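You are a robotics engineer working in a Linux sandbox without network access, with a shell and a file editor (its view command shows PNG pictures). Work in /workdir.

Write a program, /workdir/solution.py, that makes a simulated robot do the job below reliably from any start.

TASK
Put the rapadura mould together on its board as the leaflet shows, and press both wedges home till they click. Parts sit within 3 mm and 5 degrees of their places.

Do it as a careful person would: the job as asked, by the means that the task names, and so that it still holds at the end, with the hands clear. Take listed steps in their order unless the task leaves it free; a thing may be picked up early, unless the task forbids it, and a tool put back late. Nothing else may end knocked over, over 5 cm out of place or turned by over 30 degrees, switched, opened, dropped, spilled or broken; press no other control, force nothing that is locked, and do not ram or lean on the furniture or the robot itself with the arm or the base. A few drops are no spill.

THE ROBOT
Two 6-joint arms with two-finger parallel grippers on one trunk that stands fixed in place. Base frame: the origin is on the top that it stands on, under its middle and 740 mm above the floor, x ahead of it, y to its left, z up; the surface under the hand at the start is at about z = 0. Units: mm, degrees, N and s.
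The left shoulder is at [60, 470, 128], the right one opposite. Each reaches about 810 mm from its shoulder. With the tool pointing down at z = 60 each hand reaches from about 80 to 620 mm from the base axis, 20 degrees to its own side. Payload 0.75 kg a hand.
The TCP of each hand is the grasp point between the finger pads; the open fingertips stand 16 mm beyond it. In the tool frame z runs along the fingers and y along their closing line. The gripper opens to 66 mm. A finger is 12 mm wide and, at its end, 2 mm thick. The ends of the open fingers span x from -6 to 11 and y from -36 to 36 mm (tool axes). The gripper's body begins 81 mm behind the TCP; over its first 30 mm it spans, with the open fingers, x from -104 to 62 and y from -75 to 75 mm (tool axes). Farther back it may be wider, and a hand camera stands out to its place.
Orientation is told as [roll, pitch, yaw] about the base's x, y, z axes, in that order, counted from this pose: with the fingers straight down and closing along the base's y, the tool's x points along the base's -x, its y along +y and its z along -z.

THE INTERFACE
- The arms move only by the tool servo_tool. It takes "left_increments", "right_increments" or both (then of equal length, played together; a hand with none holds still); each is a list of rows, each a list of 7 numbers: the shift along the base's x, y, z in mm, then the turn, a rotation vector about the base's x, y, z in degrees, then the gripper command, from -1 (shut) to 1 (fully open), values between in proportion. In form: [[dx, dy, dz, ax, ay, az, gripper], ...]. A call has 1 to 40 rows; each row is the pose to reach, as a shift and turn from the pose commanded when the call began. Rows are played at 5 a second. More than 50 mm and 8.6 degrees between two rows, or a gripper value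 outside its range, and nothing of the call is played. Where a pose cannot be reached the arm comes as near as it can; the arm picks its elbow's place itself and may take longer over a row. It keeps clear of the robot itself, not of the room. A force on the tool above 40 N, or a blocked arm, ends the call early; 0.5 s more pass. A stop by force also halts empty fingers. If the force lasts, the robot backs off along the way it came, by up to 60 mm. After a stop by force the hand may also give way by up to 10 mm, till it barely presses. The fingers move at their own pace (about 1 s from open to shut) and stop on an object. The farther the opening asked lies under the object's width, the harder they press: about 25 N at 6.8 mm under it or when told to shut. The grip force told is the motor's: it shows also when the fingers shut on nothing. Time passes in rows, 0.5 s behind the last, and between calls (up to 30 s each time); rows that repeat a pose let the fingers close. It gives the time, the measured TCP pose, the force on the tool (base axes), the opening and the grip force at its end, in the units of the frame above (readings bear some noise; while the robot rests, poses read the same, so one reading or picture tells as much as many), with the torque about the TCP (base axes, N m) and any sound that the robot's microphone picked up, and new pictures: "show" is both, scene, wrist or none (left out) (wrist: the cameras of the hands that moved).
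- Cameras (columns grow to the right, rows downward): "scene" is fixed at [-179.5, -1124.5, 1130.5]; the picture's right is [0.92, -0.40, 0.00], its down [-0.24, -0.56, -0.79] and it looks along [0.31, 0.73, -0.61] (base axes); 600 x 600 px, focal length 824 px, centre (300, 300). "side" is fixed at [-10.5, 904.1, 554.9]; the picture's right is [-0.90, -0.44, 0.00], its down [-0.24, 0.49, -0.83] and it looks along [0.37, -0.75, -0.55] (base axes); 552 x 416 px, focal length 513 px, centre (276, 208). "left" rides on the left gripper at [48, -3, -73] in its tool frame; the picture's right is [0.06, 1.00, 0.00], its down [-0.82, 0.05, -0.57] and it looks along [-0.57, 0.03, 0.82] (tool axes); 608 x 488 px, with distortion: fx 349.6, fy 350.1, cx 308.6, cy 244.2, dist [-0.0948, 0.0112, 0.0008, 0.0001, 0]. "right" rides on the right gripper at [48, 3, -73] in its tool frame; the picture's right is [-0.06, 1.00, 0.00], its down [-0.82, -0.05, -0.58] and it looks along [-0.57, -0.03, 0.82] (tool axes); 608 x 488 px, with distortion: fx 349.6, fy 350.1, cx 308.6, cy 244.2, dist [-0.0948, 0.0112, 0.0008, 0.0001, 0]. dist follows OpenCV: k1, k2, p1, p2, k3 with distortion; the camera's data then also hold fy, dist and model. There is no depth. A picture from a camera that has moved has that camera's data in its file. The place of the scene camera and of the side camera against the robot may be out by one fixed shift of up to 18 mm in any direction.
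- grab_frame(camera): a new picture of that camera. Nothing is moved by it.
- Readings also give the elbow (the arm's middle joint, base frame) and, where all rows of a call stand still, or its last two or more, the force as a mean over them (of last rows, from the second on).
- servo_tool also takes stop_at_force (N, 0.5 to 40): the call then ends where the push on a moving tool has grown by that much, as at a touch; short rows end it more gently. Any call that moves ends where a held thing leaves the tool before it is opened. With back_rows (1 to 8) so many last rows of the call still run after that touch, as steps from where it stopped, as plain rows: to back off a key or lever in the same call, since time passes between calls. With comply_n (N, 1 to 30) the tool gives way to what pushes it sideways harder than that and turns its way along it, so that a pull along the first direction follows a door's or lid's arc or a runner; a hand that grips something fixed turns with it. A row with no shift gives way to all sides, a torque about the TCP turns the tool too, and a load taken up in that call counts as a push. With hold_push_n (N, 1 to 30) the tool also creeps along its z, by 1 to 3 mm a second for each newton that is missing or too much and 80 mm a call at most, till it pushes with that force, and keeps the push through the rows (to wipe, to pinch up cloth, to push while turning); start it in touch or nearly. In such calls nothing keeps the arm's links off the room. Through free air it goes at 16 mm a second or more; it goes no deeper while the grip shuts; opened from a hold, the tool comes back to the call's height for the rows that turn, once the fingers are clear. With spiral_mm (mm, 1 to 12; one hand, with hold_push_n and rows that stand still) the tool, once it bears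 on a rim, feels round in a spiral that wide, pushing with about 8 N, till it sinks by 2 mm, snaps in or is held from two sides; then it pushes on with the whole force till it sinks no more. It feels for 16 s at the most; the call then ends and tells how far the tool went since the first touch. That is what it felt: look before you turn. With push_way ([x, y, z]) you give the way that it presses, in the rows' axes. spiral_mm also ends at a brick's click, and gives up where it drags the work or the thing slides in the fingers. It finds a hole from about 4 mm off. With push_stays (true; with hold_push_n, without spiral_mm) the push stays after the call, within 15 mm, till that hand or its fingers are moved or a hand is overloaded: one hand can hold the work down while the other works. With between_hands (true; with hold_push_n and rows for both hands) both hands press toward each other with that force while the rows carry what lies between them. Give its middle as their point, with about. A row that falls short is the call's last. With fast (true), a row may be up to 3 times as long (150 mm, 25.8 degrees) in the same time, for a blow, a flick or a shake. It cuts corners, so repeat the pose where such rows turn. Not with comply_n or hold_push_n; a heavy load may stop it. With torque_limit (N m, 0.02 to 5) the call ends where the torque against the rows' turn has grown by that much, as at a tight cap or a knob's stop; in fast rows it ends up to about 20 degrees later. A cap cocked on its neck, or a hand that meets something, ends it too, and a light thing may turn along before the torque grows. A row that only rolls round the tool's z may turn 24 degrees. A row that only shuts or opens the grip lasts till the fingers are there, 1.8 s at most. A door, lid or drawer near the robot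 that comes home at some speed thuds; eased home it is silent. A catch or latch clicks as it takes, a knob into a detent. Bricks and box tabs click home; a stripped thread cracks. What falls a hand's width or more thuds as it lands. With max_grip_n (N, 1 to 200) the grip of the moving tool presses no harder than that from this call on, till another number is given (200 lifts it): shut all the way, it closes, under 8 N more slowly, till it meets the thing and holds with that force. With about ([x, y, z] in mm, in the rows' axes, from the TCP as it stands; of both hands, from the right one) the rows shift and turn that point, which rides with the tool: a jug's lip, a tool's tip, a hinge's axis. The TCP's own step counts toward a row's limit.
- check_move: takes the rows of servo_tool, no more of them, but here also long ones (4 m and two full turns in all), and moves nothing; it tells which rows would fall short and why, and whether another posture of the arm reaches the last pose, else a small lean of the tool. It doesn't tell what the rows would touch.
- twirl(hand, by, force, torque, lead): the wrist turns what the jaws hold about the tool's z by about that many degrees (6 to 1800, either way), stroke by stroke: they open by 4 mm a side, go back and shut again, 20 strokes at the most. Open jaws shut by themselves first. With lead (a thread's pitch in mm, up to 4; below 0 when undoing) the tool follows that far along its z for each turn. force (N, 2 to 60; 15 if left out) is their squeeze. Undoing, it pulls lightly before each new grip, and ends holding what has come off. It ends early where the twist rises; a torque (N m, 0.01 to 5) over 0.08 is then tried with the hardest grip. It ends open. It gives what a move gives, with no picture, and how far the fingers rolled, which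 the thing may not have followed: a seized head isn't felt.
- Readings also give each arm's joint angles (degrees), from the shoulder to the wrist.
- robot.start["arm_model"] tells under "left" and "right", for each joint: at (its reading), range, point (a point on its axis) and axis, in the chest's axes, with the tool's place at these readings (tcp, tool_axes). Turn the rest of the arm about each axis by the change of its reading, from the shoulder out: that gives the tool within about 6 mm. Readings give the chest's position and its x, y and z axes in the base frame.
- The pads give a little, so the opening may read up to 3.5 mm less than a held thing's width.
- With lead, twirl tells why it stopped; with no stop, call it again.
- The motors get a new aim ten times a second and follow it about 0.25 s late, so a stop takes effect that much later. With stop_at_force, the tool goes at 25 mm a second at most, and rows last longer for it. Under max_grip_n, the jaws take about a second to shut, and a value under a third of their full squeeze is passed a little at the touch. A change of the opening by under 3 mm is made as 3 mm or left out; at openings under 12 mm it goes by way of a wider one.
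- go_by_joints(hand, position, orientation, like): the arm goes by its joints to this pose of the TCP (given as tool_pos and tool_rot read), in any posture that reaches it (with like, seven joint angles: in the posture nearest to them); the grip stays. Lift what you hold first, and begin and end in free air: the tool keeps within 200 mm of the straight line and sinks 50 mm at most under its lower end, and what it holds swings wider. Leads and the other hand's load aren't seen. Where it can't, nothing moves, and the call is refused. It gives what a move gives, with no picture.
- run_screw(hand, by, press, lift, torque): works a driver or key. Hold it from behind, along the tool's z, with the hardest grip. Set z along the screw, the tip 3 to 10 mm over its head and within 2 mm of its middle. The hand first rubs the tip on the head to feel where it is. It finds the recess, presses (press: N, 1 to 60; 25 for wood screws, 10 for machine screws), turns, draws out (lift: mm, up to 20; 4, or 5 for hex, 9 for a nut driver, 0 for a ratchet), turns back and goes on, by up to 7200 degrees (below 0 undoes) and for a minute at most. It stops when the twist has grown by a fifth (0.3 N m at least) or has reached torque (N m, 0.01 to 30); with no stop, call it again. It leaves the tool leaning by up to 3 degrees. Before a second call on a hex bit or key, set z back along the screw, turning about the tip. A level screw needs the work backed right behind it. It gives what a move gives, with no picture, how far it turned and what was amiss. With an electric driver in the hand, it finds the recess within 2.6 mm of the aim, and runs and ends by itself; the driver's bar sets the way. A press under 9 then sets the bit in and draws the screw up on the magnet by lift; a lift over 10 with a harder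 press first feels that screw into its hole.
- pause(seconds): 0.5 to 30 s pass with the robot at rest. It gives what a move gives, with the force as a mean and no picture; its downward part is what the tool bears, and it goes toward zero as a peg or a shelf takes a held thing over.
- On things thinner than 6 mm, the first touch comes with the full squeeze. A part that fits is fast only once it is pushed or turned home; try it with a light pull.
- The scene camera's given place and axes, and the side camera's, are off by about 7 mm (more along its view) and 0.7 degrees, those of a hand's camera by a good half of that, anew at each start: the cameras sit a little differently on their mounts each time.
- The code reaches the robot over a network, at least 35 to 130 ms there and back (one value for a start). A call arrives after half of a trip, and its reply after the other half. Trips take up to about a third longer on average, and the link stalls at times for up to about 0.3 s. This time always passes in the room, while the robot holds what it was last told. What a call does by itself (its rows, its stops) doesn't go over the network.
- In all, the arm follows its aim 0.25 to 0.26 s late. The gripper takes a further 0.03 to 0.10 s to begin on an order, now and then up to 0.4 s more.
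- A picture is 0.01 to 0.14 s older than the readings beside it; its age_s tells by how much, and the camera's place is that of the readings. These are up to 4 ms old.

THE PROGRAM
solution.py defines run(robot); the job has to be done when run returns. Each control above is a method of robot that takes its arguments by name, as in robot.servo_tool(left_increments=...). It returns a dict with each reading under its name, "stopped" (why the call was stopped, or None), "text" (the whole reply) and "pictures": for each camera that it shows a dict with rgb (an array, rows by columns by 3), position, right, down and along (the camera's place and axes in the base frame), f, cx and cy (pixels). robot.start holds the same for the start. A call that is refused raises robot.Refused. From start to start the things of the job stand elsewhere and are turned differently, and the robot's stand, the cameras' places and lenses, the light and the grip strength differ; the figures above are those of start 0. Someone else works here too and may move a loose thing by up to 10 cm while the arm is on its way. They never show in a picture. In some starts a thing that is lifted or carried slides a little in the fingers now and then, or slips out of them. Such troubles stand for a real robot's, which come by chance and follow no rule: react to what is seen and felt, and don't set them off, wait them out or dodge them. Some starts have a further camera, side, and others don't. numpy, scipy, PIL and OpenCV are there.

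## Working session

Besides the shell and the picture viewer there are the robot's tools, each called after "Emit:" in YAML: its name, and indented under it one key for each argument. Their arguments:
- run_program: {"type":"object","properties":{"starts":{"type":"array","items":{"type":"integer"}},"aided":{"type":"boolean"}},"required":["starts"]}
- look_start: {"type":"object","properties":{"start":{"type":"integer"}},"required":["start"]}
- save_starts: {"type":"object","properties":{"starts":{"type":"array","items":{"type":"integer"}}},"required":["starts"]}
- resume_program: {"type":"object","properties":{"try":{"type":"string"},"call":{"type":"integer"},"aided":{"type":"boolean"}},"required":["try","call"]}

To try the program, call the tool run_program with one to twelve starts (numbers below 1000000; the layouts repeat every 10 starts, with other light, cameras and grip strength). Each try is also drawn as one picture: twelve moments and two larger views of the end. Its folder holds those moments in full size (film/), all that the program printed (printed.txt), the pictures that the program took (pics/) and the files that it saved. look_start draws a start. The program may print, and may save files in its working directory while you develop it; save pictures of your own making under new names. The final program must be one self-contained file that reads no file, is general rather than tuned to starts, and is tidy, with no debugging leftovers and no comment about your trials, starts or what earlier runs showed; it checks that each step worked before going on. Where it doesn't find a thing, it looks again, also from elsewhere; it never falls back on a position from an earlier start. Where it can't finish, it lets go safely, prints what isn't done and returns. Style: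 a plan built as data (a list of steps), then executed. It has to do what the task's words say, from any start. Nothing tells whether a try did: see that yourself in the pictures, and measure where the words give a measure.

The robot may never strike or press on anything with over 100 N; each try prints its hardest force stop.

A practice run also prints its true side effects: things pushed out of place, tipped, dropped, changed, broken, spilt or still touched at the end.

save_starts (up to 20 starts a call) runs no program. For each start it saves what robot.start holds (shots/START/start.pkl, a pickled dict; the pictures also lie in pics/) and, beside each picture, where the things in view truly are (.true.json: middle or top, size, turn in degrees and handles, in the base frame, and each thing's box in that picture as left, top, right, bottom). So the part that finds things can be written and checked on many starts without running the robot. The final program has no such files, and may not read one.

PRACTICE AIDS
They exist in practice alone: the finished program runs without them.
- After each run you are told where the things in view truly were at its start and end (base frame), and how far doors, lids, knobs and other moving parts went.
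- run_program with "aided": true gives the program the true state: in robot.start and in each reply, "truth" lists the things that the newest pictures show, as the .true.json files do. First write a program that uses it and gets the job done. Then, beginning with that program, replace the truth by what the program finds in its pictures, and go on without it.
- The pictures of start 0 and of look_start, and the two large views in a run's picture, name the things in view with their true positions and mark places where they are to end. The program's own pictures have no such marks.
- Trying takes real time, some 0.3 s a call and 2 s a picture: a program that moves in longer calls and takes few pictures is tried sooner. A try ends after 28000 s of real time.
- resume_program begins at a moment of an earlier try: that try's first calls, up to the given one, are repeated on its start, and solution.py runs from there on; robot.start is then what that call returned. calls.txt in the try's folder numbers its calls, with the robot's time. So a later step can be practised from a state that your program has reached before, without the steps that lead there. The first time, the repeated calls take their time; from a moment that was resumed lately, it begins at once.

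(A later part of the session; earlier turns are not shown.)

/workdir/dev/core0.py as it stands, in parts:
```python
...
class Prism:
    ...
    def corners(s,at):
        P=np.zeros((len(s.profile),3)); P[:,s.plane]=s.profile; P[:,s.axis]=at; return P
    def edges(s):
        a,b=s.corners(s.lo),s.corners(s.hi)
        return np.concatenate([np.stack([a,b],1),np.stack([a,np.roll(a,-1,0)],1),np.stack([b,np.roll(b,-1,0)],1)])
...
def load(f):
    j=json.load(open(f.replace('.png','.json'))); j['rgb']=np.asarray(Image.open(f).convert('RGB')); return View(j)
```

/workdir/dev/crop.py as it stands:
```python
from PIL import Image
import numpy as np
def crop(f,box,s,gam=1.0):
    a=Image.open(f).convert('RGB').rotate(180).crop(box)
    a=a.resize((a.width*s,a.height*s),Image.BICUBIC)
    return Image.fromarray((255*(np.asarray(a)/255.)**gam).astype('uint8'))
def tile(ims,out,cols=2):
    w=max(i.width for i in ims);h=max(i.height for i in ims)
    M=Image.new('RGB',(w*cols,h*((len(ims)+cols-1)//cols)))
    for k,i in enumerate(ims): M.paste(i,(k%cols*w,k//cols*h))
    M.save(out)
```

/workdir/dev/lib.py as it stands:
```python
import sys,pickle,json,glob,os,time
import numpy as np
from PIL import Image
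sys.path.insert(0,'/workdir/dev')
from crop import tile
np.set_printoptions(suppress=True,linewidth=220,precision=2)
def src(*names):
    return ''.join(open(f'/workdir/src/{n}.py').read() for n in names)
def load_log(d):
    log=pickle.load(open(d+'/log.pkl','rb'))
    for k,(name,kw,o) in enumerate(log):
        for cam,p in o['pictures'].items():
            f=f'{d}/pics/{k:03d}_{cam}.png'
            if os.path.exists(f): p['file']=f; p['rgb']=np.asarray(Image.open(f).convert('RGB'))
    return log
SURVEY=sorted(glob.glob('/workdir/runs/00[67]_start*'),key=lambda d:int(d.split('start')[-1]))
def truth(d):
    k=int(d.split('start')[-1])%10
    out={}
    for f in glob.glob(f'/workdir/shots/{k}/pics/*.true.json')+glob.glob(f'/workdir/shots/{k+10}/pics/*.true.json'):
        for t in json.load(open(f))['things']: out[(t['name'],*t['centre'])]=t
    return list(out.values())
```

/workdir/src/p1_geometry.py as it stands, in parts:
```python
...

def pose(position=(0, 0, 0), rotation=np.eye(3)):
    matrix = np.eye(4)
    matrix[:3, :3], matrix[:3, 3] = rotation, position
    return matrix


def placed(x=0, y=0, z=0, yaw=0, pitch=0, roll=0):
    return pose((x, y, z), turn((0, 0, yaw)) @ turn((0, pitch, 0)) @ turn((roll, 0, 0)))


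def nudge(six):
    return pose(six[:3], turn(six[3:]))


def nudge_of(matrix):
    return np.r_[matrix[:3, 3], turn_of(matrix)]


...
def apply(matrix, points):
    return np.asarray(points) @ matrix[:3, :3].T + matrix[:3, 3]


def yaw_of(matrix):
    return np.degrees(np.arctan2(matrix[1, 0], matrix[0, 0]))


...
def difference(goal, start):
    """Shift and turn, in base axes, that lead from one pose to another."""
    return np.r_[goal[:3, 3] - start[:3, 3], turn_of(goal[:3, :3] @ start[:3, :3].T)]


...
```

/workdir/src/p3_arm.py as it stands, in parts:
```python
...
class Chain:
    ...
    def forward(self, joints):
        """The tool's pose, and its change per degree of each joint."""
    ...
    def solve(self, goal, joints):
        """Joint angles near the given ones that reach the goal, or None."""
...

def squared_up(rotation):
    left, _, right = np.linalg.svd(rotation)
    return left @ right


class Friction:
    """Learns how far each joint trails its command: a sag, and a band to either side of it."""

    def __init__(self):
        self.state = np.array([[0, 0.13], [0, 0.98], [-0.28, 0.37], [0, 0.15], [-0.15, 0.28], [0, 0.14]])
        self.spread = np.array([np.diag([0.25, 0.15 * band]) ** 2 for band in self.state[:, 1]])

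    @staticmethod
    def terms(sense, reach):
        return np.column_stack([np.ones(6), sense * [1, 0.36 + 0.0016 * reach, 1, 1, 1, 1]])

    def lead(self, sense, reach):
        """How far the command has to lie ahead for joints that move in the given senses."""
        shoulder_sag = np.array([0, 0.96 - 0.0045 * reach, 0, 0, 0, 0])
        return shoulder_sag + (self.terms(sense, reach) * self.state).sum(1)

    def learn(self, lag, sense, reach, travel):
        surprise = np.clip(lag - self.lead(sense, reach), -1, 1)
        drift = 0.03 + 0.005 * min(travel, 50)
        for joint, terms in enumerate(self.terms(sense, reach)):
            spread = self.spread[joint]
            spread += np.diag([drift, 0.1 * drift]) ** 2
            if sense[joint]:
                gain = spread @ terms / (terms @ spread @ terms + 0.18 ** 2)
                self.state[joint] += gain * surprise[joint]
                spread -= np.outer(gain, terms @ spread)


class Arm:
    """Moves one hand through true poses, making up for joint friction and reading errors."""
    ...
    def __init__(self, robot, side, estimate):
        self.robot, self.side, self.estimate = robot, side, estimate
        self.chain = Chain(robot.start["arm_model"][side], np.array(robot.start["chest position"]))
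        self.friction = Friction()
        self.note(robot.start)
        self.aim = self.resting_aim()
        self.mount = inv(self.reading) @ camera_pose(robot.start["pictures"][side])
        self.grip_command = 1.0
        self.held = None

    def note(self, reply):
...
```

View /workdir/v/m.png

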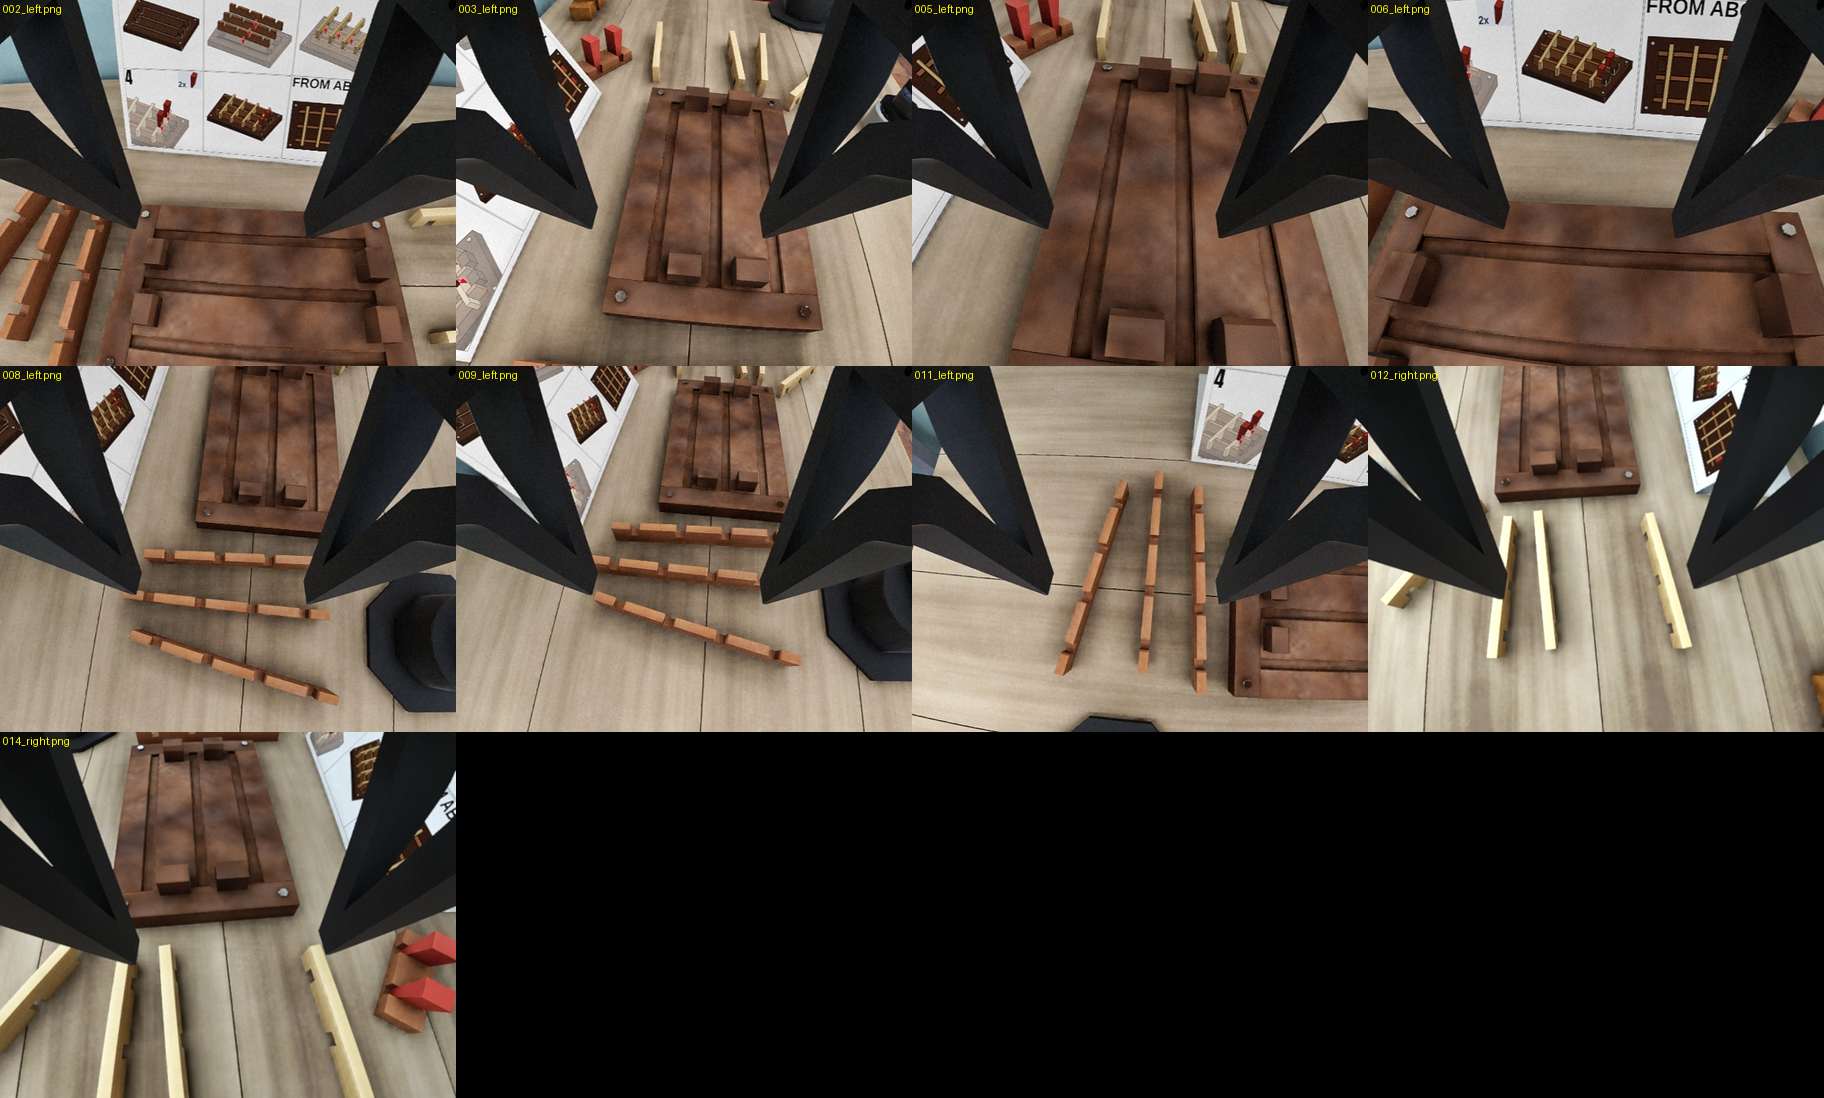

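```bash
cd /workdir; cat > src/p2_shapes.py <<'E'
# ---------------------------------------------------------------- shapes

class Prism:
    """A polygon drawn out along one axis."""

    def __init__(self, profile, axis, low, high):
        self.profile, self.axis, self.low, self.high = np.array(profile, float), axis, low, high
        self.plane = [k for k in range(3) if k != axis]
        first, last = (np.insert(self.profile, axis, at, axis=1) for at in (low, high))
        self.corners = np.concatenate([first, last])
        self.edges = np.concatenate([np.stack(pair, 1) for pair in (
            (first, last), (first, np.roll(first, 1, 0)), (last, np.roll(last, 1, 0)))])

    def hides(self, points, eye):
        """Which of the points lie behind the prism, seen from the eye."""
        def cross(a, b):
            return a[..., 0] * b[..., 1] - a[..., 1] * b[..., 0]

        def nonzero(values):
            return np.where(np.abs(values) < 1e-9, 1e-9, values)

        rays = eye - points
        ends = (np.array([[self.low], [self.high]]) - points[:, self.axis]) / nonzero(rays[:, self.axis])
        enter = np.maximum(ends.min(0), 0.4 / norm(rays, axis=1))
        leave = np.minimum(ends.max(0), 1)
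        sides = np.roll(self.profile, -1, 0) - self.profile
        to_sides, flat = self.profile - points[:, None, self.plane], rays[:, None, self.plane]
        slant = nonzero(cross(flat, sides))
        depth, share = cross(to_sides, sides) / slant, cross(to_sides, flat) / slant
        hits = (share >= 0) & (share < 1) & (depth > enter[:, None])
        return (leave > enter) & ((hits.sum(1) % 2 == 1) | (hits & (depth < leave[:, None])).any(1))


class Shape:
    """A part. Its origin is on its foot, x runs along it and z points up."""

    def __init__(self, name, colour, prisms):
        self.name, self.colour, self.prisms = name, colour, prisms
        self.edges = np.concatenate([prism.edges for prism in prisms])
        self.corners = np.concatenate([prism.corners for prism in prisms])
        self.low, self.high = self.corners.min(0), self.corners.max(0)
        self.middle, self.size = (self.low + self.high) / 2, self.high - self.low


def block(x0, x1, y0, y1, z0, z1):
    return Prism([(x0, z0), (x1, z0), (x1, z1), (x0, z1)], 1, y0, y1)


def slots(middles, top, floor, half_width, chamfer=(0, 0)):
    """The outline of slots in a level edge, from high x to low x."""
    flank = [(half_width + chamfer[0], top), (half_width, top - chamfer[1]), (half_width, floor)]
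    flank = flank if chamfer[0] else flank[1:]
    outline = flank + [(-x, z) for x, z in reversed(flank)]
    return [(middle + x, z) for middle in sorted(middles, reverse=True) for x, z in outline]


GROOVES = (66, 0, -66)
NOTCHES = (-105, -35, 35, 105)
BOARD_TOP, GROOVE_FLOOR, LUG_TOP = 28.8, 23.9, 54.8


def board_prisms():
    grooved = [(-110, 0), (110, 0), (110, BOARD_TOP),
               *slots(GROOVES, BOARD_TOP, GROOVE_FLOOR, 6.55, (1.5, 1.5)), (-110, BOARD_TOP)]
    stop = [(-138, BOARD_TOP), (-112.4, BOARD_TOP), (-112.4, LUG_TOP - 4.7), (-117.1, LUG_TOP), (-138, LUG_TOP)]
    ramp = [(121.8, BOARD_TOP), (150, BOARD_TOP), (150, LUG_TOP), (126.6, LUG_TOP)]
    return [Prism(grooved, 0, -141.1, 141.1),
            block(141.1, 175, -110, 110, 0, BOARD_TOP), block(-175, -141.1, -110, 110, 0, BOARD_TOP),
            Prism(stop, 1, 17, 49), Prism(stop, 1, -49, -17), Prism(ramp, 1, 15, 51), Prism(ramp, 1, -51, -15)]


BOARD = Shape("board", "brown", board_prisms())
LONG = Shape("long slat", "brown", [Prism(
    [(-140, 0), (140, 0), (140, 41), *slots(NOTCHES, 41, 22.5, 6.7, (2, 2.5)), (-140, 41)], 1, -6, 6)])
CROSS = Shape("cross slat", "yellow", [Prism(
    [(-92, 36), (92, 36), (92, 0), *slots(GROOVES, 0, 18.5, 6.7), (-92, 0)], 1, -6, 6)])
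WEDGE = Shape("wedge", "red", [Prism([(0, 0), (9, 0), (21.3, 62), (0, 62)], 1, -15, 15)])

# One shut finger in tool axes, as its camera sees it: far flank, tip, near flank, then its root.
FINGER = np.array([(-19.8, 5.1, -35), (-1, -0.1, 17.2), (8.9, 0.3, 18.1), (21, 28, -43.9)])


def finger_outlines(opening):
    return [(FINGER + (0, opening / 2, 0)) * (1, side, 1) for side in (1, -1)]


class Fingers:
    """The sharp outline of both fingers, as a shape to fit."""
    prisms = ()

    def __init__(self, opening):
        self.edges = np.concatenate([np.stack([line[:3], line[1:4]], 1) for line in finger_outlines(opening)])


E
cat > src/p2_vision.py <<'E'
# ---------------------------------------------------------------- pictures

def camera_pose(picture):
    axes = np.transpose([picture[key] for key in ("right", "down", "along")])
    return pose(picture["position"], squared_up(axes))


class View:
    """One picture of a hand camera. Points and poses are in the camera's axes."""

    def __init__(self, picture):
        self.rgb = cv2.GaussianBlur(picture["rgb"].astype(np.float32), (0, 0), 0.7)
        self.size = np.array(self.rgb.shape[1::-1])
        self.focal = np.array([picture["f"], picture.get("fy", picture["f"])])
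        self.centre = np.array([picture["cx"], picture["cy"]]) - 0.5
        self.distortion = picture.get("dist", np.zeros(5))
        self.clear = np.pad(np.ones(self.size[::-1] - 8, np.uint8), 4)

    def project(self, points):
        x, y = (np.clip(points[..., k] / np.maximum(points[..., 2], 1e-3), -1.6, 1.6) for k in (0, 1))
        k1, k2, p1, p2, k3 = self.distortion
        r = x * x + y * y
        gain = 1 + r * (k1 + r * (k2 + r * k3))
        bent = (x * gain + 2 * p1 * x * y + p2 * (r + 2 * x * x), y * gain + 2 * p2 * x * y + p1 * (r + 2 * y * y))
        return np.stack(bent, -1) * self.focal + self.centre

    def cover(self, outline, margin):
        """Leaves out of sight what lies within the outline, or `margin` pixels from it."""
        dense = np.concatenate(np.linspace(outline, np.roll(outline, -1, 0), 12, axis=1))
        pixels = [self.project(dense).round().astype(np.int32)]
        cv2.fillPoly(self.clear, pixels, 0)
        cv2.polylines(self.clear, pixels, True, 0, 2 * margin)

    def sees(self, points):
        column, row = np.moveaxis(np.clip(self.project(points).round().astype(int), 0, self.size - 1), -1, 0)
        return (self.clear[row, column] > 0) & (points[..., 2] > 15)

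    @staticmethod
    def sample(image, pixels):
        return cv2.remap(image, pixels.astype(np.float32), None, cv2.INTER_LINEAR, borderMode=cv2.BORDER_REPLICATE)

    def edge_points(self, shape, place, blockers, gap=7):
        """Points on the shape's visible edges, about `gap` pixels apart, and the edges' directions."""
        starts, spans = shape.edges[:, 0], shape.edges[:, 1] - shape.edges[:, 0]
        counts = np.ceil(norm(spans, axis=1)).astype(int)
        edge = np.repeat(np.arange(len(counts)), counts)
        index = np.concatenate([np.arange(count) + 0.5 for count in counts])
        steps = spans[edge] / counts[edge, None]
        points = starts[edge] + steps * index[:, None]
        pitch = norm(self.project(apply(place, points + steps)) - self.project(apply(place, points)), axis=1)
        off_corners = np.minimum(index, counts[edge] - index) * pitch > 3
        chosen = np.flatnonzero(self.sees(apply(place, points)) & off_corners)
        chosen = chosen[np.diff(np.cumsum(pitch[chosen]) // gap, prepend=-1) > 0]
        for other, other_place in [(shape, place), *blockers]:
            for prism in other.prisms:
                local = apply(inv(other_place) @ place, points[chosen])
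                chosen = chosen[~prism.hides(local, inv(other_place)[:3, 3])]
        return points[chosen], steps[chosen]

    def steps_across(self, pixels, normals, reach):
        """Offsets and clearness (0 to 1) of the colour steps along each normal."""
        offsets = np.arange(-reach - 2, reach + 2.1, 0.5)
        lines = pixels[:, None] + offsets[:, None] * normals[:, None]
        tangents = normals[:, None, ::-1] * (-1, 1)
        profile = np.mean([self.sample(self.rgb, lines + side * tangents) for side in (-3, -1.5, 0, 1.5, 3)], 0)
        slope = norm(profile[:, 3:] - profile[:, :-3], axis=2) / 1.5
        contrast = (slope / (norm(profile[:, 3:] + profile[:, :-3], axis=2) / 2 + 30))[:, 1:-1]
        before, peak, after = slope[:, :-2], slope[:, 1:-1], slope[:, 2:]
        found = offsets[1:-4] + 0.75 + 0.25 * (before - after) / np.minimum(before - 2 * peak + after, -1e-9)
        clearness = np.where((peak > before) & (peak >= after), contrast ** 2 / (contrast ** 2 + 0.035 ** 2), 0)
        best = np.argsort(-clearness, axis=1)[:, :3 + reach // 4]
        return np.take_along_axis(found, best, 1), np.take_along_axis(clearness, best, 1)


@dataclass
class Fit:
    """A shape laid over a picture: its pose in the camera's axes and how well its edges are met."""
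    place: np.ndarray
    change: np.ndarray
    spread: np.ndarray
    score: float = 0.0
    count: int = 0


SCATTER = np.vstack([np.zeros(6), np.random.default_rng(0).normal(size=(47, 6))])
# Rounds of a fit: number of starts, their scatter, and the first and last tolerance in pixels.
FIT_ROUNDS = ((48, 1.0, 7, 2), (24, 0.6, 5, 1.5), (1, 0, 2, 1.2), (1, 0, 1.5, 0.9))


def fit_shape(view, shape, guess, spread, blockers=()):
    """Fits the shape's edges to the picture. `spread` is the covariance of a nudge to the guess."""
    firmness, root = inv(spread), np.linalg.cholesky(spread)
    change = np.zeros(6)
    for starts, scatter, coarse, fine in FIT_ROUNDS:
        points, directions = view.edge_points(shape, guess @ nudge(change), blockers)
        if len(points) < 8:
            return Fit(guess, np.zeros(6), spread)

        def pixels_at(six, where=points):
            return view.project(apply(guess @ nudge(six), where))

        pixels = pixels_at(change)
        normals = (pixels_at(change, points + 0.1 * directions) - pixels)[:, ::-1] * (-1, 1)
        normals /= norm(normals, axis=1, keepdims=True) + 1e-12
        slopes = np.column_stack([((pixels_at(change + 0.01 * unit) - pixels) * normals).sum(1) / 0.01
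                                  for unit in np.eye(6)])
        reach = min(2.5 * coarse + 2 * scatter * np.percentile(norm(slopes @ root, axis=1), 90), 60)
        offsets, clearness = view.steps_across(pixels, normals, int(reach))
        trials = scatter * SCATTER[:starts] @ root.T
        for tolerance in np.geomspace(coarse, fine, 8):
            misses = offsets - (trials @ slopes.T)[:, :, None]
            weights = clearness * np.exp(-0.5 * (misses / tolerance) ** 2)
            aims = offsets[np.arange(len(points)), weights.argmax(2)]
            weights = weights.max(2)
            weighted = weights[:, None] * slopes.T / (2 * tolerance) ** 2
            information = weighted @ slopes + firmness
            trials = np.linalg.solve(information, weighted @ aims[..., None] - (firmness @ change)[:, None])[..., 0]
        changes = change + trials
        best = np.argmax(weights.sum(1) / 4 - (changes @ firmness * changes).sum(1) / 2)
        change = changes[best]
    return Fit(guess @ nudge(change), change, inv(information[best]), weights[best].mean(), len(points))


E
python3 - <<'E'
s=open('/workdir/src/p3_arm.py').read()
old=s[s.index('def squared_up'):s.index('class Friction')]
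open('/workdir/src/p3_arm.py','w').write(s.replace(old,''))
g=open('/workdir/src/p1_geometry.py').read()
g=g.replace('def pose(position',old+'def pose(position')
open('/workdir/src/p1_geometry.py','w').write(g)
l=open('/workdir/dev/lib.py').read()
l=l.replace('''    for k,(name,kw,o) in enumerate(log):
        for cam,p in o['pictures'].items():
            f=f'{d}/pics/{k:03d}_{cam}.png'
            if os.path.exists(f): p['file']=f; p['rgb']=np.asarray(Image.open(f).convert('RGB'))
''','''    files={c:sorted(glob.glob(f'{d}/pics/*_{c}.png'),key=lambda f:int(f.split('/')[-1].split('_')[0])) for c in ('left','right','scene','side')}
    for k,(name,kw,o) in enumerate(log):
        for cam,p in o['pictures'].items():
            if not files[cam]: continue
            f=files[cam].pop(0); p['file']=f; p['rgb']=np.asarray(Image.open(f).convert('RGB'))
            assert np.allclose(json.load(open(f.replace('.png','.json')))['position'],p['position']),f
''')
l+='''
def draw(view,items,scale=1.,gam=.7,text='',mask=True):
    import cv2
    im=(255*(view.rgb/255.)**gam).astype(np.uint8)
    if mask: im[cv2.morphologyEx(view.clear,cv2.MORPH_GRADIENT,np.ones((2,2),np.uint8))>0]=(255,0,255)
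    im=cv2.resize(im,None,fx=scale,fy=scale,interpolation=cv2.INTER_CUBIC)
    for k,(shape,T) in enumerate(items):
        P,_=view.edge_points(shape,T,items[:k]+items[k+1:],gap=5)
        for u in view.project(P@T[:3,:3].T+T[:3,3]): cv2.circle(im,tuple(np.round(((u+.5)*scale-.5)*16).astype(int).tolist()),10,(0,255,255),-1,cv2.LINE_AA,4)
    im=np.ascontiguousarray(im[::-1,::-1]); cv2.putText(im,text,(4,14),0,.45,(255,255,0),1,cv2.LINE_AA)
    return Image.fromarray(im)
'''
open('/workdir/dev/lib.py','w').write(l)
E
cat > dev/fing2.py <<'E'
from lib import *
exec(src('p1_geometry','p2_shapes','p2_vision','p3_arm'))
class E0:
    def joint_offsets(s,a): return np.zeros(6)
items=[]
for k in range(20):
    S=pickle.load(open(f'shots/{k}/start.pkl','rb'))
    class Rb: start=S
    for side in ('left','right'): items.append((k,side,View(S['pictures'][side]),Arm(Rb,side,E0()).mount,S[side+'_opening']))
spread=np.diag([3,3,5,.5,.5,.5])**2
res=[]
t=time.time()
for k,side,v,X,op in items:
    # nudge at the camera -> nudge at the tool
    G=np.column_stack([nudge_of(X@inv(nudge(.01*e))@inv(X))/.01 for e in np.eye(6)])
    sp=G@np.diag([4,4,4,.5,.5,.5])**2@G.T
    f=fit_shape(v,Fingers(op),inv(X),sp); res.append(f); d=nudge_of(inv(X)@inv(f.place)); print(k,side,round(f.score,2),f.count,d,(inv(f.place)-X)[:3,3])
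print(time.time()-t)
o=np.argsort([f.score for f in res])
tile([draw(items[i][2],[(Fingers(66),res[i].place)],.75) for i in list(o[:6])+list(o[-2:])],'v/m.png',4)
E
python3 dev/fing2.py
```

```text
0 left 0.94 124 [-0.64  3.29  7.83 -0.19  0.31 -0.43] [-7.21 -0.22  4.52]
0 right 0.92 123 [ 5.93 -3.76  1.74  0.14 -0.21  0.12] [1.72 6.04 3.59]
1 left 0.91 121 [-0.36  1.91  0.76  0.18  0.34 -0.11] [-2.01 -0.24 -0.48]
1 right 0.95 118 [ 3.56  0.48 -8.19  0.11 -0.16  0.19] [ 4.11  3.81 -6.97]
2 left 0.97 122 [-1.45 -2.53 -2.31 -0.29  0.13 -0.36] [ 3.31 -1.65 -0.44]
2 right 0.97 119 [-0.32  0.83 -4.32  0.02  0.02 -0.05] [ 1.82 -0.2  -4.02]
3 left 0.92 122 [ 2.75  2.65  3.8   0.44 -0.05 -0.04] [-4.18  3.01  1.58]
3 right 0.95 122 [ 3.41 -3.47 -1.64  0.11 -0.33  0.1 ] [3.57 3.62 0.66]
4 left 0.96 123 [-2.65 -2.22  1.58 -0.1   0.09  0.08] [ 0.75 -2.7   2.57]
4 right 0.94 118 [ 1.43  2.57 -3.68 -0.13 -0.06  0.03] [-0.08  1.42 -4.49]
5 left 0.94 126 [-0.3  -5.58  4.62  0.29  0.14 -0.46] [ 1.89 -0.43  6.99]
5 right 0.97 121 [ 2.05 -0.68 -0.53 -0.25 -0.07  0.15] [ 0.74  2.1  -0.03]
6 left 0.96 119 [-2.09  0.26 -4.61 -0.03  0.26  0.33] [ 2.31 -2.24 -3.92]
6 right 0.94 125 [ 2.52 -4.1   6.49  0.15 -0.29 -0.18] [-0.53  2.49  7.67]
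7 left 0.98 118 [ 1.11  0.22 -8.71 -0.24  0.04  0.25] [ 4.89  0.8  -7.25]
7 right 0.96 118 [  2.37  -2.35 -11.55   0.01  -0.21  -0.1 ] [ 8.41  2.86 -8.1 ]
8 left 0.95 118 [-2.38 -0.63 -9.21  0.17  0.21 -0.01] [ 5.66 -2.71 -7.17]
8 right 0.93 116 [-2.05  2.42 -8.85 -0.22 -0.23  0.05] [ 3.23 -1.85 -8.64]
9 left 0.96 124 [-2.1  -0.33  5.91 -0.09  0.25  0.06] [-3.25 -1.93  5.02]
9 right 0.95 124 [ 2.48 -2.67  3.11  0.19 -0.17 -0.45] [0.25 2.5  4.08]
10 left 0.95 120 [-0.81 -1.95 -5.5   0.11  0.12 -0.26] [ 4.7  -1.09 -3.38]
10 right 0.94 121 [ 0.36 -4.31 -3.85  0.29  0.17  0.09] [ 5.7   0.71 -0.66]
11 left 0.98 119 [ 0.47  0.14 -6.84  0.31  0.04 -0.4 ] [ 3.85  0.24 -5.68]
11 right 0.94 122 [ 3.28 -2.31 -0.24  0.23  0.04  0.19] [1.83 3.39 1.14]
12 left 0.95 121 [-3.52  3.3   1.74  0.29  0.06 -0.02] [-3.91 -3.29 -0.48]
12 right 0.97 122 [ 2.4  -0.81  1.64  0.23 -0.33 -0.66] [-0.42  2.38  1.81]
13 left 0.91 122 [ 3.25 -0.91  0.3  -0.07  0.06  0.  ] [0.76 3.21 0.77]
13 right 0.93 124 [ 2.6   2.09  8.35 -0.06  0.31  0.1 ] [-6.64  2.21  5.64]
14 left 0.95 123 [-2.71 -3.73  1.28  0.05  0.22  0.11] [ 2.16 -2.84  3.19]
14 right 0.92 125 [ 1.23 -4.29  5.41  0.13  0.04  0.19] [0.33 1.26 6.89]
15 left 0.93 123 [-2.14 -1.57  1.33 -0.1   0.1  -0.22] [ 0.4  -2.17  1.99]
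15 right 0.97 122 [ 1.87  1.82  6.19 -0.18  0.03 -0.06] [-5.15  1.57  4.03]
16 left 0.95 120 [-1.07  4.89  1.17 -0.1   0.14 -0.33] [-4.73 -0.79 -1.86]
16 right 0.96 118 [ 1.23 -0.83 -7.59  0.29  0.1   0.24] [ 4.97  1.52 -5.73]
17 left 0.97 123 [-1.04 -3.83  0.9   0.07  0.12  0.18] [ 2.55 -1.19  2.94]
17 right 0.97 121 [-0.43 -0.87 -0.01  0.11 -0.26 -0.13] [ 0.75 -0.39  0.49]
18 left 0.91 120 [-1.92 -1.58 -3.55 -0.15  0.26  0.03] [ 3.21 -2.12 -2.  ]
18 right 0.93 124 [-1.29 -1.23  6.15  0.15 -0.16 -0.02] [-2.44 -1.43  5.75]
19 left 0.95 122 [ 1.1  -3.06 -1.6  -0.01  0.15 -0.09] [3.48 0.89 0.46]
19 right 0.95 125 [ 0.36 -4.35  5.4   0.09 -0.53  0.01] [0.42 0.4  6.91]
0.9553923606872559
```

View /workdir/v/m.png

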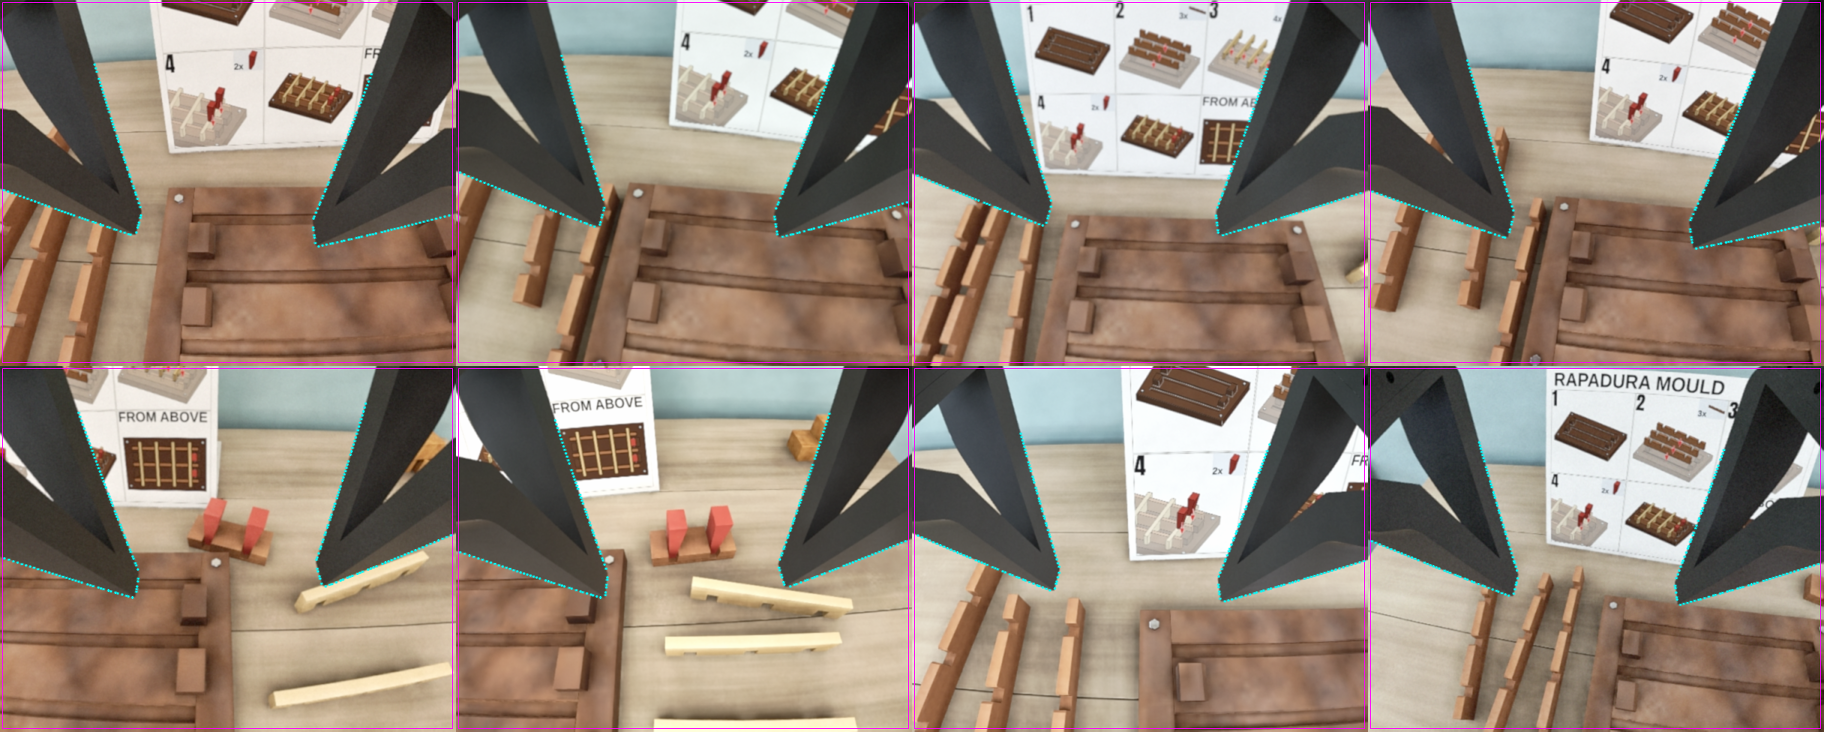

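```bash
cd /workdir; cat > dev/fing3.py <<'E'
from lib import *
exec(src('p1_geometry','p2_shapes','p2_vision','p3_arm'))
class E0:
    def joint_offsets(s,a): return np.zeros(6)
def pic(f):
    j=json.load(open(f.replace('.png','.json'))); j['rgb']=np.asarray(Image.open(f).convert('RGB')); return j
items=[];X0={}
for k in range(20):
    S=pickle.load(open(f'shots/{k}/start.pkl','rb'))
    class Rb: start=S
    for side in ('left','right'):
        X0.setdefault(side,[]).append(Arm(Rb,side,E0()).mount); items.append([(k,side),View(S['pictures'][side]),66.])
X0={s:pose(np.mean([x[:3,3] for x in v],0),squared_up(np.mean([x[:3,:3] for x in v],0))) for s,v in X0.items()}
for f,op in (('032',66),('035',66),('036',33),('038',33),('039',33),('052',33.3),('053',33.3)): items.append([(0,'left'),View(pic(f'runs/003_start0/pics/{f}_left.png')),op])
ids=sorted({i[0] for i in items}); off=np.zeros((len(ids),6)); g=FINGER.copy()
def cam(i,off): return X0[i[1]]@nudge(off[ids.index(i)])
for i,v,op in items[:40]:
    X=X0[i[1]]; G=np.column_stack([nudge_of(X@inv(nudge(.01*e))@inv(X))/.01 for e in np.eye(6)])
    f=fit_shape(v,Fingers(op),inv(X),G@np.diag([4,4,4,.5,.5,.5])**2@G.T); off[ids.index(i)]=nudge_of(inv(X)@inv(f.place))
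def pts(g,op):
    P=[];D=[]
    for sg in (1,-1):
        L=(g+(0,op/2,0))*(1,sg,1)
        for a,b,n in ((L[1],L[0],20),(L[1],L[2],5),(L[2],L[3],20)):
            fr=np.linspace(.15 if n==5 else .04,.85 if n==5 else .96,n)[:,None]; P.append(a+(b-a)*fr); D.append(np.tile((b-a)/norm(b-a),(n,1)))
    return np.vstack(P),np.vstack(D)
for tol in (5,3,2,1.5,1.2,1):
    ms=[]
    for i,v,op in items:
        T=inv(cam(i,off)); P,D=pts(g,op); uv=v.project(apply(T,P)); n=(v.project(apply(T,P+.1*D))-uv)[:,::-1]*(-1,1); n/=norm(n,axis=1,keepdims=True)+1e-12
        o,c=v.steps_across(uv,n,12); w=c*np.exp(-.5*(o/tol)**2); k=w.argmax(1)
        ms.append((uv+o[np.arange(len(k)),k][:,None]*n,n,w.max(1)*v.sees(apply(T,P))))
    def res(x):
        gg=x[:12].reshape(4,3); f=x[12:].reshape(-1,6)
        o=[((v.project(apply(inv(cam(i,f)),pts(gg,op)[0]))-tg)*n).sum(1)*np.sqrt(w)/tol for (i,v,op),(tg,n,w) in zip(items,ms)]
        return np.r_[np.concatenate(o),(f/[2.3,2.3,5,.3,.3,.3]).ravel(),100*(gg[0,2]+35),100*(gg[3,1]-28)]
    x=np.r_[g.ravel(),off.ravel()]; r0=res(x); J=np.stack([(res(x+1e-3*e)-r0)/1e-3 for e in np.eye(len(x))],1); x=x-np.linalg.solve(J.T@J+1e-6*np.eye(len(x)),J.T@r0)
    g=x[:12].reshape(4,3); off=x[12:].reshape(-1,6)
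print(g,'\n',off.std(0),off[::2].mean(0),off[1::2].mean(0),np.sqrt(np.mean(res(x)[:-242]**2)),np.round([m[2].mean() for m in ms[-8:]],2))
r=res(x)[:90*40].reshape(40,90); print(r.mean(0).round(1))
E
python3 dev/fing3.py
```

```text
[[-20.63   5.08 -35.  ]
 [ -1.97  -0.1   16.56]
 [  7.97   0.35  17.7 ]
 [ 19.72  28.   -42.93]] 
 [2.26 2.53 5.06 0.15 0.18 0.23] [-0.85  0.32 -0.34 -0.02  0.14 -0.08] [ 1.67 -0.44 -0.07  0.01 -0.1  -0.01] 0.1659499653497557 [0.81 0.79 0.8  0.9  0.89 0.89 0.9  0.12]
[-0.  -0.   0.   0.   0.  -0.  -0.   0.   0.  -0.  -0.  -0.  -0.  -0.  -0.1 -0.  -0.  -0.   0.  -0.   0.  -0.  -0.  -0.  -0.  -0.1 -0.   0.  -0.   0.1  0.   0.   0.1  0.   0.  -0.  -0.  -0.  -0.  -0.  -0.  -0.   0.
  0.   0.   0.   0.   0.  -0.  -0.  -0.  -0.  -0.  -0.  -0.   0.   0.1  0.1  0.1  0.1  0.  -0.  -0.  -0.   0.   0.   0.   0.   0.   0.   0.1  0.  -0.  -0.  -0.  -0.1 -0.  -0.  -0.  -0.  -0.  -0.  -0.1  0.  -0.  -0.
  0.   0.   0.   0. ]
```

```bash
cd /workdir; python3 - <<'E'
s=open('src/p2_shapes.py').read()
a=s.index('# One shut finger'); b=s.index('def finger_outlines')
s=s[:a]+'''# The outline of one shut finger in tool axes, as its camera sees it: far flank, tip, near flank, root.
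FINGER = np.array([(-26.8, 6.8, -52), (-2, -0.1, 16.6), (8, 0.35, 17.7), (17.8, 23.6, -33.2),
                   (23.2, 70, -40.5), (-26.8, 70, -62)])


'''+s[b:]
open('src/p2_shapes.py','w').write(s)
E
cat > src/p4_estimate.py <<'E'
# ---------------------------------------------------------------- calibration

class Estimate:
    """A Kalman filter on each arm's joint offsets and camera mount, and on the board's place."""
    FIRST = {"left": 0, "right": 12}

    def __init__(self):
        arm = [1, 1.2, 1.2, 2.5, 2.5, 2.5, 2.5, 2.5, 5, 0.4, 0.4, 0.4]
        self.state = np.zeros(27)
        self.spread = np.diag(np.square(arm + arm + [15, 15, 3]))

    def joint_offsets(self, arm):
        return self.state[self.FIRST[arm.side]:][:6]

    def tool(self, arm):
        return arm.chain.forward(arm.joints + self.joint_offsets(arm))[0]

    def mount(self, arm):
        return arm.mount @ nudge(self.state[self.FIRST[arm.side]:][6:12])

    def camera(self, arm):
        return self.tool(arm) @ self.mount(arm)

    @property
    def board(self):
        x, y, yaw = self.state[24:]
        return placed(x, y, 0, yaw)

    def suppose_board(self, place):
        self.state[24:] = *place[:2, 3], yaw_of(place)

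    def age(self, arm, travel):
        """The offsets change a little with every move."""
        joints = self.FIRST[arm.side] + np.arange(6)
        self.spread[joints, joints] += np.array([0.3, 1, 1, 1, 2, 1]) * (0.001 + 0.002 * travel + 0.0005 * travel.max())

    def fit(self, view, shape, place_now, freedom, blockers=()):
        """Fits a shape whose pose in the camera's axes is expected at place_now().

        `freedom` tells how far the shape may lie from there for reasons of its own.
        """
        state, guess, slopes = self.state, place_now(), []
        for unit in np.eye(len(state)):
            self.state = state + 0.02 * unit
            slopes.append(nudge_of(inv(guess) @ place_now()) / 0.02)
        self.state = state
        link = self.spread @ np.array(slopes)
        spread = np.transpose(slopes) @ link + np.diag(np.square(freedom))
        fit = fit_shape(view, shape, guess, spread, blockers)
        fit.gain, fit.gained = link @ inv(spread), spread - fit.spread
        return fit

    def absorb(self, fit):
        self.state = self.state + fit.gain @ fit.change
        self.spread = self.spread - fit.gain @ fit.gained @ fit.gain.T


E
cat > dev/t_board.py <<'E'
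from lib import *
exec(src('p1_geometry','p2_shapes','p2_vision','p3_arm','p4_estimate'))
def brown(v):
    t=np.log(cv2.GaussianBlur(v.rgb,(0,0),1.2)+8); return np.clip((t[...,0]-t[...,1]-0.28)/0.08,-1,1).astype(np.float32)
def search(v,cam,m,size,heights,region,yaws,step=4):
    xs,ys=np.arange(region[0],region[1],step),np.arange(region[2],region[3],step); X,Y=np.meshgrid(xs,ys); L=[]
    for z in heights:
        P=apply(inv(cam),np.stack([X,Y,np.full(X.shape,z)],-1)); L.append(v.sample(m,v.project(P))*v.sees(P))
    O=np.min(L,0); best=(-1,)
    r=np.arange(-60,61)*step; KX,KY=np.meshgrid(r,r)
    for yaw in yaws:
        c,s=np.cos(np.radians(yaw)),np.sin(np.radians(yaw)); d=np.maximum(abs(c*KX+s*KY)-size[0]/2,abs(c*KY-s*KX)-size[1]/2)
        K=np.where(d<0,1.,np.where(d<20,-1.,0))*(d>-40); S=cv2.filter2D(O,-1,(K/abs(K).sum()).astype(np.float32),borderType=cv2.BORDER_CONSTANT); i=np.unravel_index(S.argmax(),S.shape)
        if S[i]>best[0]: best=(S[i],X[i],Y[i],yaw)
    return best
ims=[];OUT={}
for d in SURVEY:
    log=load_log(d)
    class Rb: start=log[0][2]
    est=Estimate(); A={s:Arm(Rb,s,est) for s in ('left','right')}; found=False; print(d); views=[]
    order=[1,3,2,4,5,6,7,8,9,10,11,12,13,14]; seen=set()
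    for k in order:
        o=log[k][2]; s=next(iter(o['pictures'])); a=A[s]; q=a.joints; a.note(o); est.age(a,abs(a.joints-q)); v=View(o['pictures'][s])
        if s not in seen:
            f=est.fit(v,Fingers(a.opening),lambda:inv(est.mount(a)),[.1,.1,.1,.02,.02,.02]); est.absorb(f); seen.add(s)
        for l in finger_outlines(a.opening): v.cover(apply(inv(est.mount(a)),l),7)
        if k==1: continue
        if not found:
            b=search(v,est.camera(a),brown(v),(350,220),(5,28),(150,600,-100,400),range(-120,-59,2)); est.suppose_board(placed(b[1],b[2],0,b[3])); found=True
        f=est.fit(v,BOARD,lambda:inv(est.camera(a))@est.board,[.3,.3,.3,.06,.06,.06]); c0=est.camera(a)
        z=f.change@inv(f.gained+f.spread)@f.change
        if f.score>.45 and f.count>40: est.absorb(f)
        if len(sys.argv)>1 and d.endswith('t'+sys.argv[1]): ims.append(draw(v,[(BOARD,f.place)],.75,text=f'{k} {f.score:.2f}')); print(k,s,round(f.score,2),f.count,'z2',z.round(1),difference(est.camera(a),c0),est.joint_offsets(a))
        views.append((k,s,round(float(f.score),2),est.camera(a),v.clear))
    OUT[d]=views
    print('  search',np.round(b,2),'board',est.state[24:],'L',est.state[:6],'R',est.state[12:18],[v[2] for v in views])
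pickle.dump(OUT,open('dev/survey_cams.pkl','wb'))
if ims: tile(ims[:12],'v/m.png',4)
E
time python3 dev/t_board.py 4
```

```text
/workdir/runs/006_start0
  search [  0.62 366.   140.   -88.  ] board [369.4  150.13 -90.09] L [ 0.78  0.06 -0.13 -1.96  0.1   0.12] R [-0.45 -0.1   0.08  0.85  0.71 -0.74] [0.67, 0.7, 0.71, 0.72, 0.64, 0.67, 0.66, 0.68, 0.69, 0.75, 0.83, 0.67, 0.67]
/workdir/runs/006_start1
  search [  0.72 382.   144.   -88.  ] board [366.26 149.92 -89.64] L [ 0.21  0.34 -0.3  -0.48  1.8  -2.21] R [ 2.32  0.61 -0.76 -5.78  0.24  0.67] [0.66, 0.69, 0.68, 0.68, 0.63, 0.66, 0.67, 0.72, 0.72, 0.78, 0.84, 0.74, 0.71]
/workdir/runs/007_start2
  search [  0.55 314.   140.   -90.  ] board [319.81 150.68 -90.18] L [ 1.15 -0.11 -0.21 -2.77  0.04  1.18] R [-0.19  0.09 -0.17  0.19  0.15  2.67] [0.65, 0.65, 0.65, 0.72, 0.65, 0.65, 0.66, 0.67, 0.68, 0.73, 0.76, 0.63, 0.67]
/workdir/runs/007_start3
  search [  0.66 366.   144.   -92.  ] board [367.14 148.29 -90.11] L [ 0.15  0.14 -0.24  0.35  0.88  3.24] R [ 0.58  0.22  0.04 -2.29  1.14  2.  ] [0.64, 0.7, 0.69, 0.67, 0.61, 0.62, 0.64, 0.72, 0.7, 0.78, 0.82, 0.73, 0.72]
/workdir/runs/007_start4
3 left 0.58 821 z2 0.1 [-0.12 -0.16 -0.08 -0.22  0.22 -0.06] [-0.07  0.02 -0.04  0.3   0.1  -0.13]
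2 left 0.57 861 z2 1.5 [-0.43 -2.52  0.28 -0.25 -0.37  1.47] [ 0.17  0.03 -0.16  0.16 -0.15  1.58]
4 left 0.6 919 z2 0.2 [-0.52  0.39 -0.3   0.05  0.17 -0.12] [ 0.17 -0.02 -0.03  0.21 -0.07  1.45]
5 left 0.63 848 z2 0.3 [-0.25 -0.55  0.48 -0.11 -0.1   0.01] [ 0.23 -0.05 -0.09  0.22 -0.12  1.52]
6 left 0.6 564 z2 1.2 [-0.89  0.07  0.49  0.21  0.09  0.4 ] [ 0.29 -0.07 -0.09  0.05  0.14  1.89]
7 left 0.6 489 z2 1.2 [-0.1  -0.04  0.3   0.22  0.01 -0.2 ] [ 0.37 -0.16  0.01 -0.16  0.07  1.75]
8 left 0.59 353 z2 0.1 [-0.03  0.03  0.14 -0.12 -0.13 -0.12] [ 0.37 -0.2  -0.01 -0.1  -0.01  1.64]
9 right 0.68 457 z2 1.8 [ 1.49  1.21  0.48 -0.42 -0.77  2.7 ] [ 0.56 -0.19  0.28 -1.29 -0.72 -2.37]
10 right 0.68 662 z2 1.0 [ 0.93 -0.29  0.91 -0.12  0.01  0.11] [ 0.48 -0.07 -0.05 -1.39 -0.42 -2.6 ]
11 right 0.73 498 z2 0.3 [ 0.4   0.11 -0.37  0.1  -0.02 -0.04] [ 0.43 -0.07 -0.   -1.38 -0.57 -2.59]
12 right 0.75 259 z2 0.4 [-0.17 -0.59  0.98  0.13  0.01  0.09] [ 0.4  -0.19 -0.04 -1.34 -0.52 -2.69]
13 right 0.66 169 z2 1.7 [-0.91  0.42 -0.73 -0.    0.1   0.29] [ 0.52 -0.22  0.17 -1.29 -0.61 -2.83]
14 right 0.65 703 z2 0.6 [ 0.12  0.24 -1.33 -0.12 -0.01 -0.15] [ 0.53 -0.09  0.22 -1.36 -0.69 -2.68]
  search [  0.65 318.   152.   -92.  ] board [320.08 149.28 -89.9 ] L [ 0.09 -0.19 -0.03 -0.09 -0.    1.67] R [ 0.53 -0.09  0.22 -1.36 -0.69 -2.68] [0.58, 0.57, 0.6, 0.63, 0.6, 0.6, 0.59, 0.68, 0.68, 0.73, 0.75, 0.66, 0.65]
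/workdir/runs/007_start5
  search [  0.59 306.   148.   -94.  ] board [321.91 149.38 -90.29] L [ 0.47 -0.27  0.02 -1.14 -0.88  3.28] R [-0.08  0.21  0.03 -0.48  0.04 -2.9 ] [0.68, 0.65, 0.71, 0.76, 0.68, 0.68, 0.69, 0.72, 0.71, 0.76, 0.76, 0.7, 0.69]
/workdir/runs/007_start6
  search [  0.59 326.   140.   -92.  ] board [314.36 151.26 -89.32] L [-0.5  -0.06  0.09  0.02  2.47  1.45] R [ 0.4  -0.43  0.65  0.06 -0.81  2.49] [0.65, 0.63, 0.68, 0.74, 0.67, 0.69, 0.69, 0.66, 0.66, 0.71, 0.75, 0.61, 0.66]
/workdir/runs/007_start7
  search [  0.46 306.   136.   -94.  ] board [315.67 155.39 -89.46] L [ 0.1  -0.55  0.54 -2.71  1.45  6.34] R [-0.57 -0.42  0.37  3.57 -0.66 -3.57] [0.65, 0.63, 0.66, 0.72, 0.66, 0.66, 0.66, 0.69, 0.71, 0.76, 0.78, 0.68, 0.7]
/workdir/runs/007_start8
  search [  0.51 318.   136.   -88.  ] board [320.73 150.34 -89.83] L [ 1.06  0.08 -0.52 -2.6   0.5   0.22] R [ 0.32  0.39 -0.42 -1.01 -0.22  0.84] [0.61, 0.6, 0.63, 0.66, 0.64, 0.64, 0.61, 0.61, 0.62, 0.65, 0.67, 0.57, 0.61]
/workdir/runs/007_start9
  search [  0.54 330.   160.   -90.  ] board [318.48 148.72 -89.78] L [-1.27  0.01 -0.02  2.85  0.67 -1.93] R [-2.24 -1.22  1.54  5.14  0.47  1.06] [0.67, 0.6, 0.69, 0.72, 0.68, 0.67, 0.67, 0.68, 0.7, 0.75, 0.72, 0.62, 0.68]
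/workdir/runs/007_start16
  search [  0.65 326.   140.   -92.  ] board [315.11 150.99 -89.37] L [-0.54  0.17 -0.24  0.03  2.53  1.37] R [ 0.32 -0.42  0.58  0.16 -0.75  2.48] [0.64, 0.61, 0.66, 0.69, 0.64, 0.69, 0.65, 0.7, 0.71, 0.75, 0.78, 0.63, 0.69]
/workdir/runs/007_start17
  search [  0.59 306.   140.   -94.  ] board [316.03 155.47 -89.48] L [ 0.08 -0.47  0.44 -2.7   1.44  6.25] R [-0.63 -0.31  0.27  3.6  -0.58 -3.55] [0.64, 0.62, 0.67, 0.71, 0.65, 0.66, 0.66, 0.67, 0.7, 0.76, 0.8, 0.65, 0.69]
real	0m19.046s
user	0m18.956s
sys	0m0.280s
```

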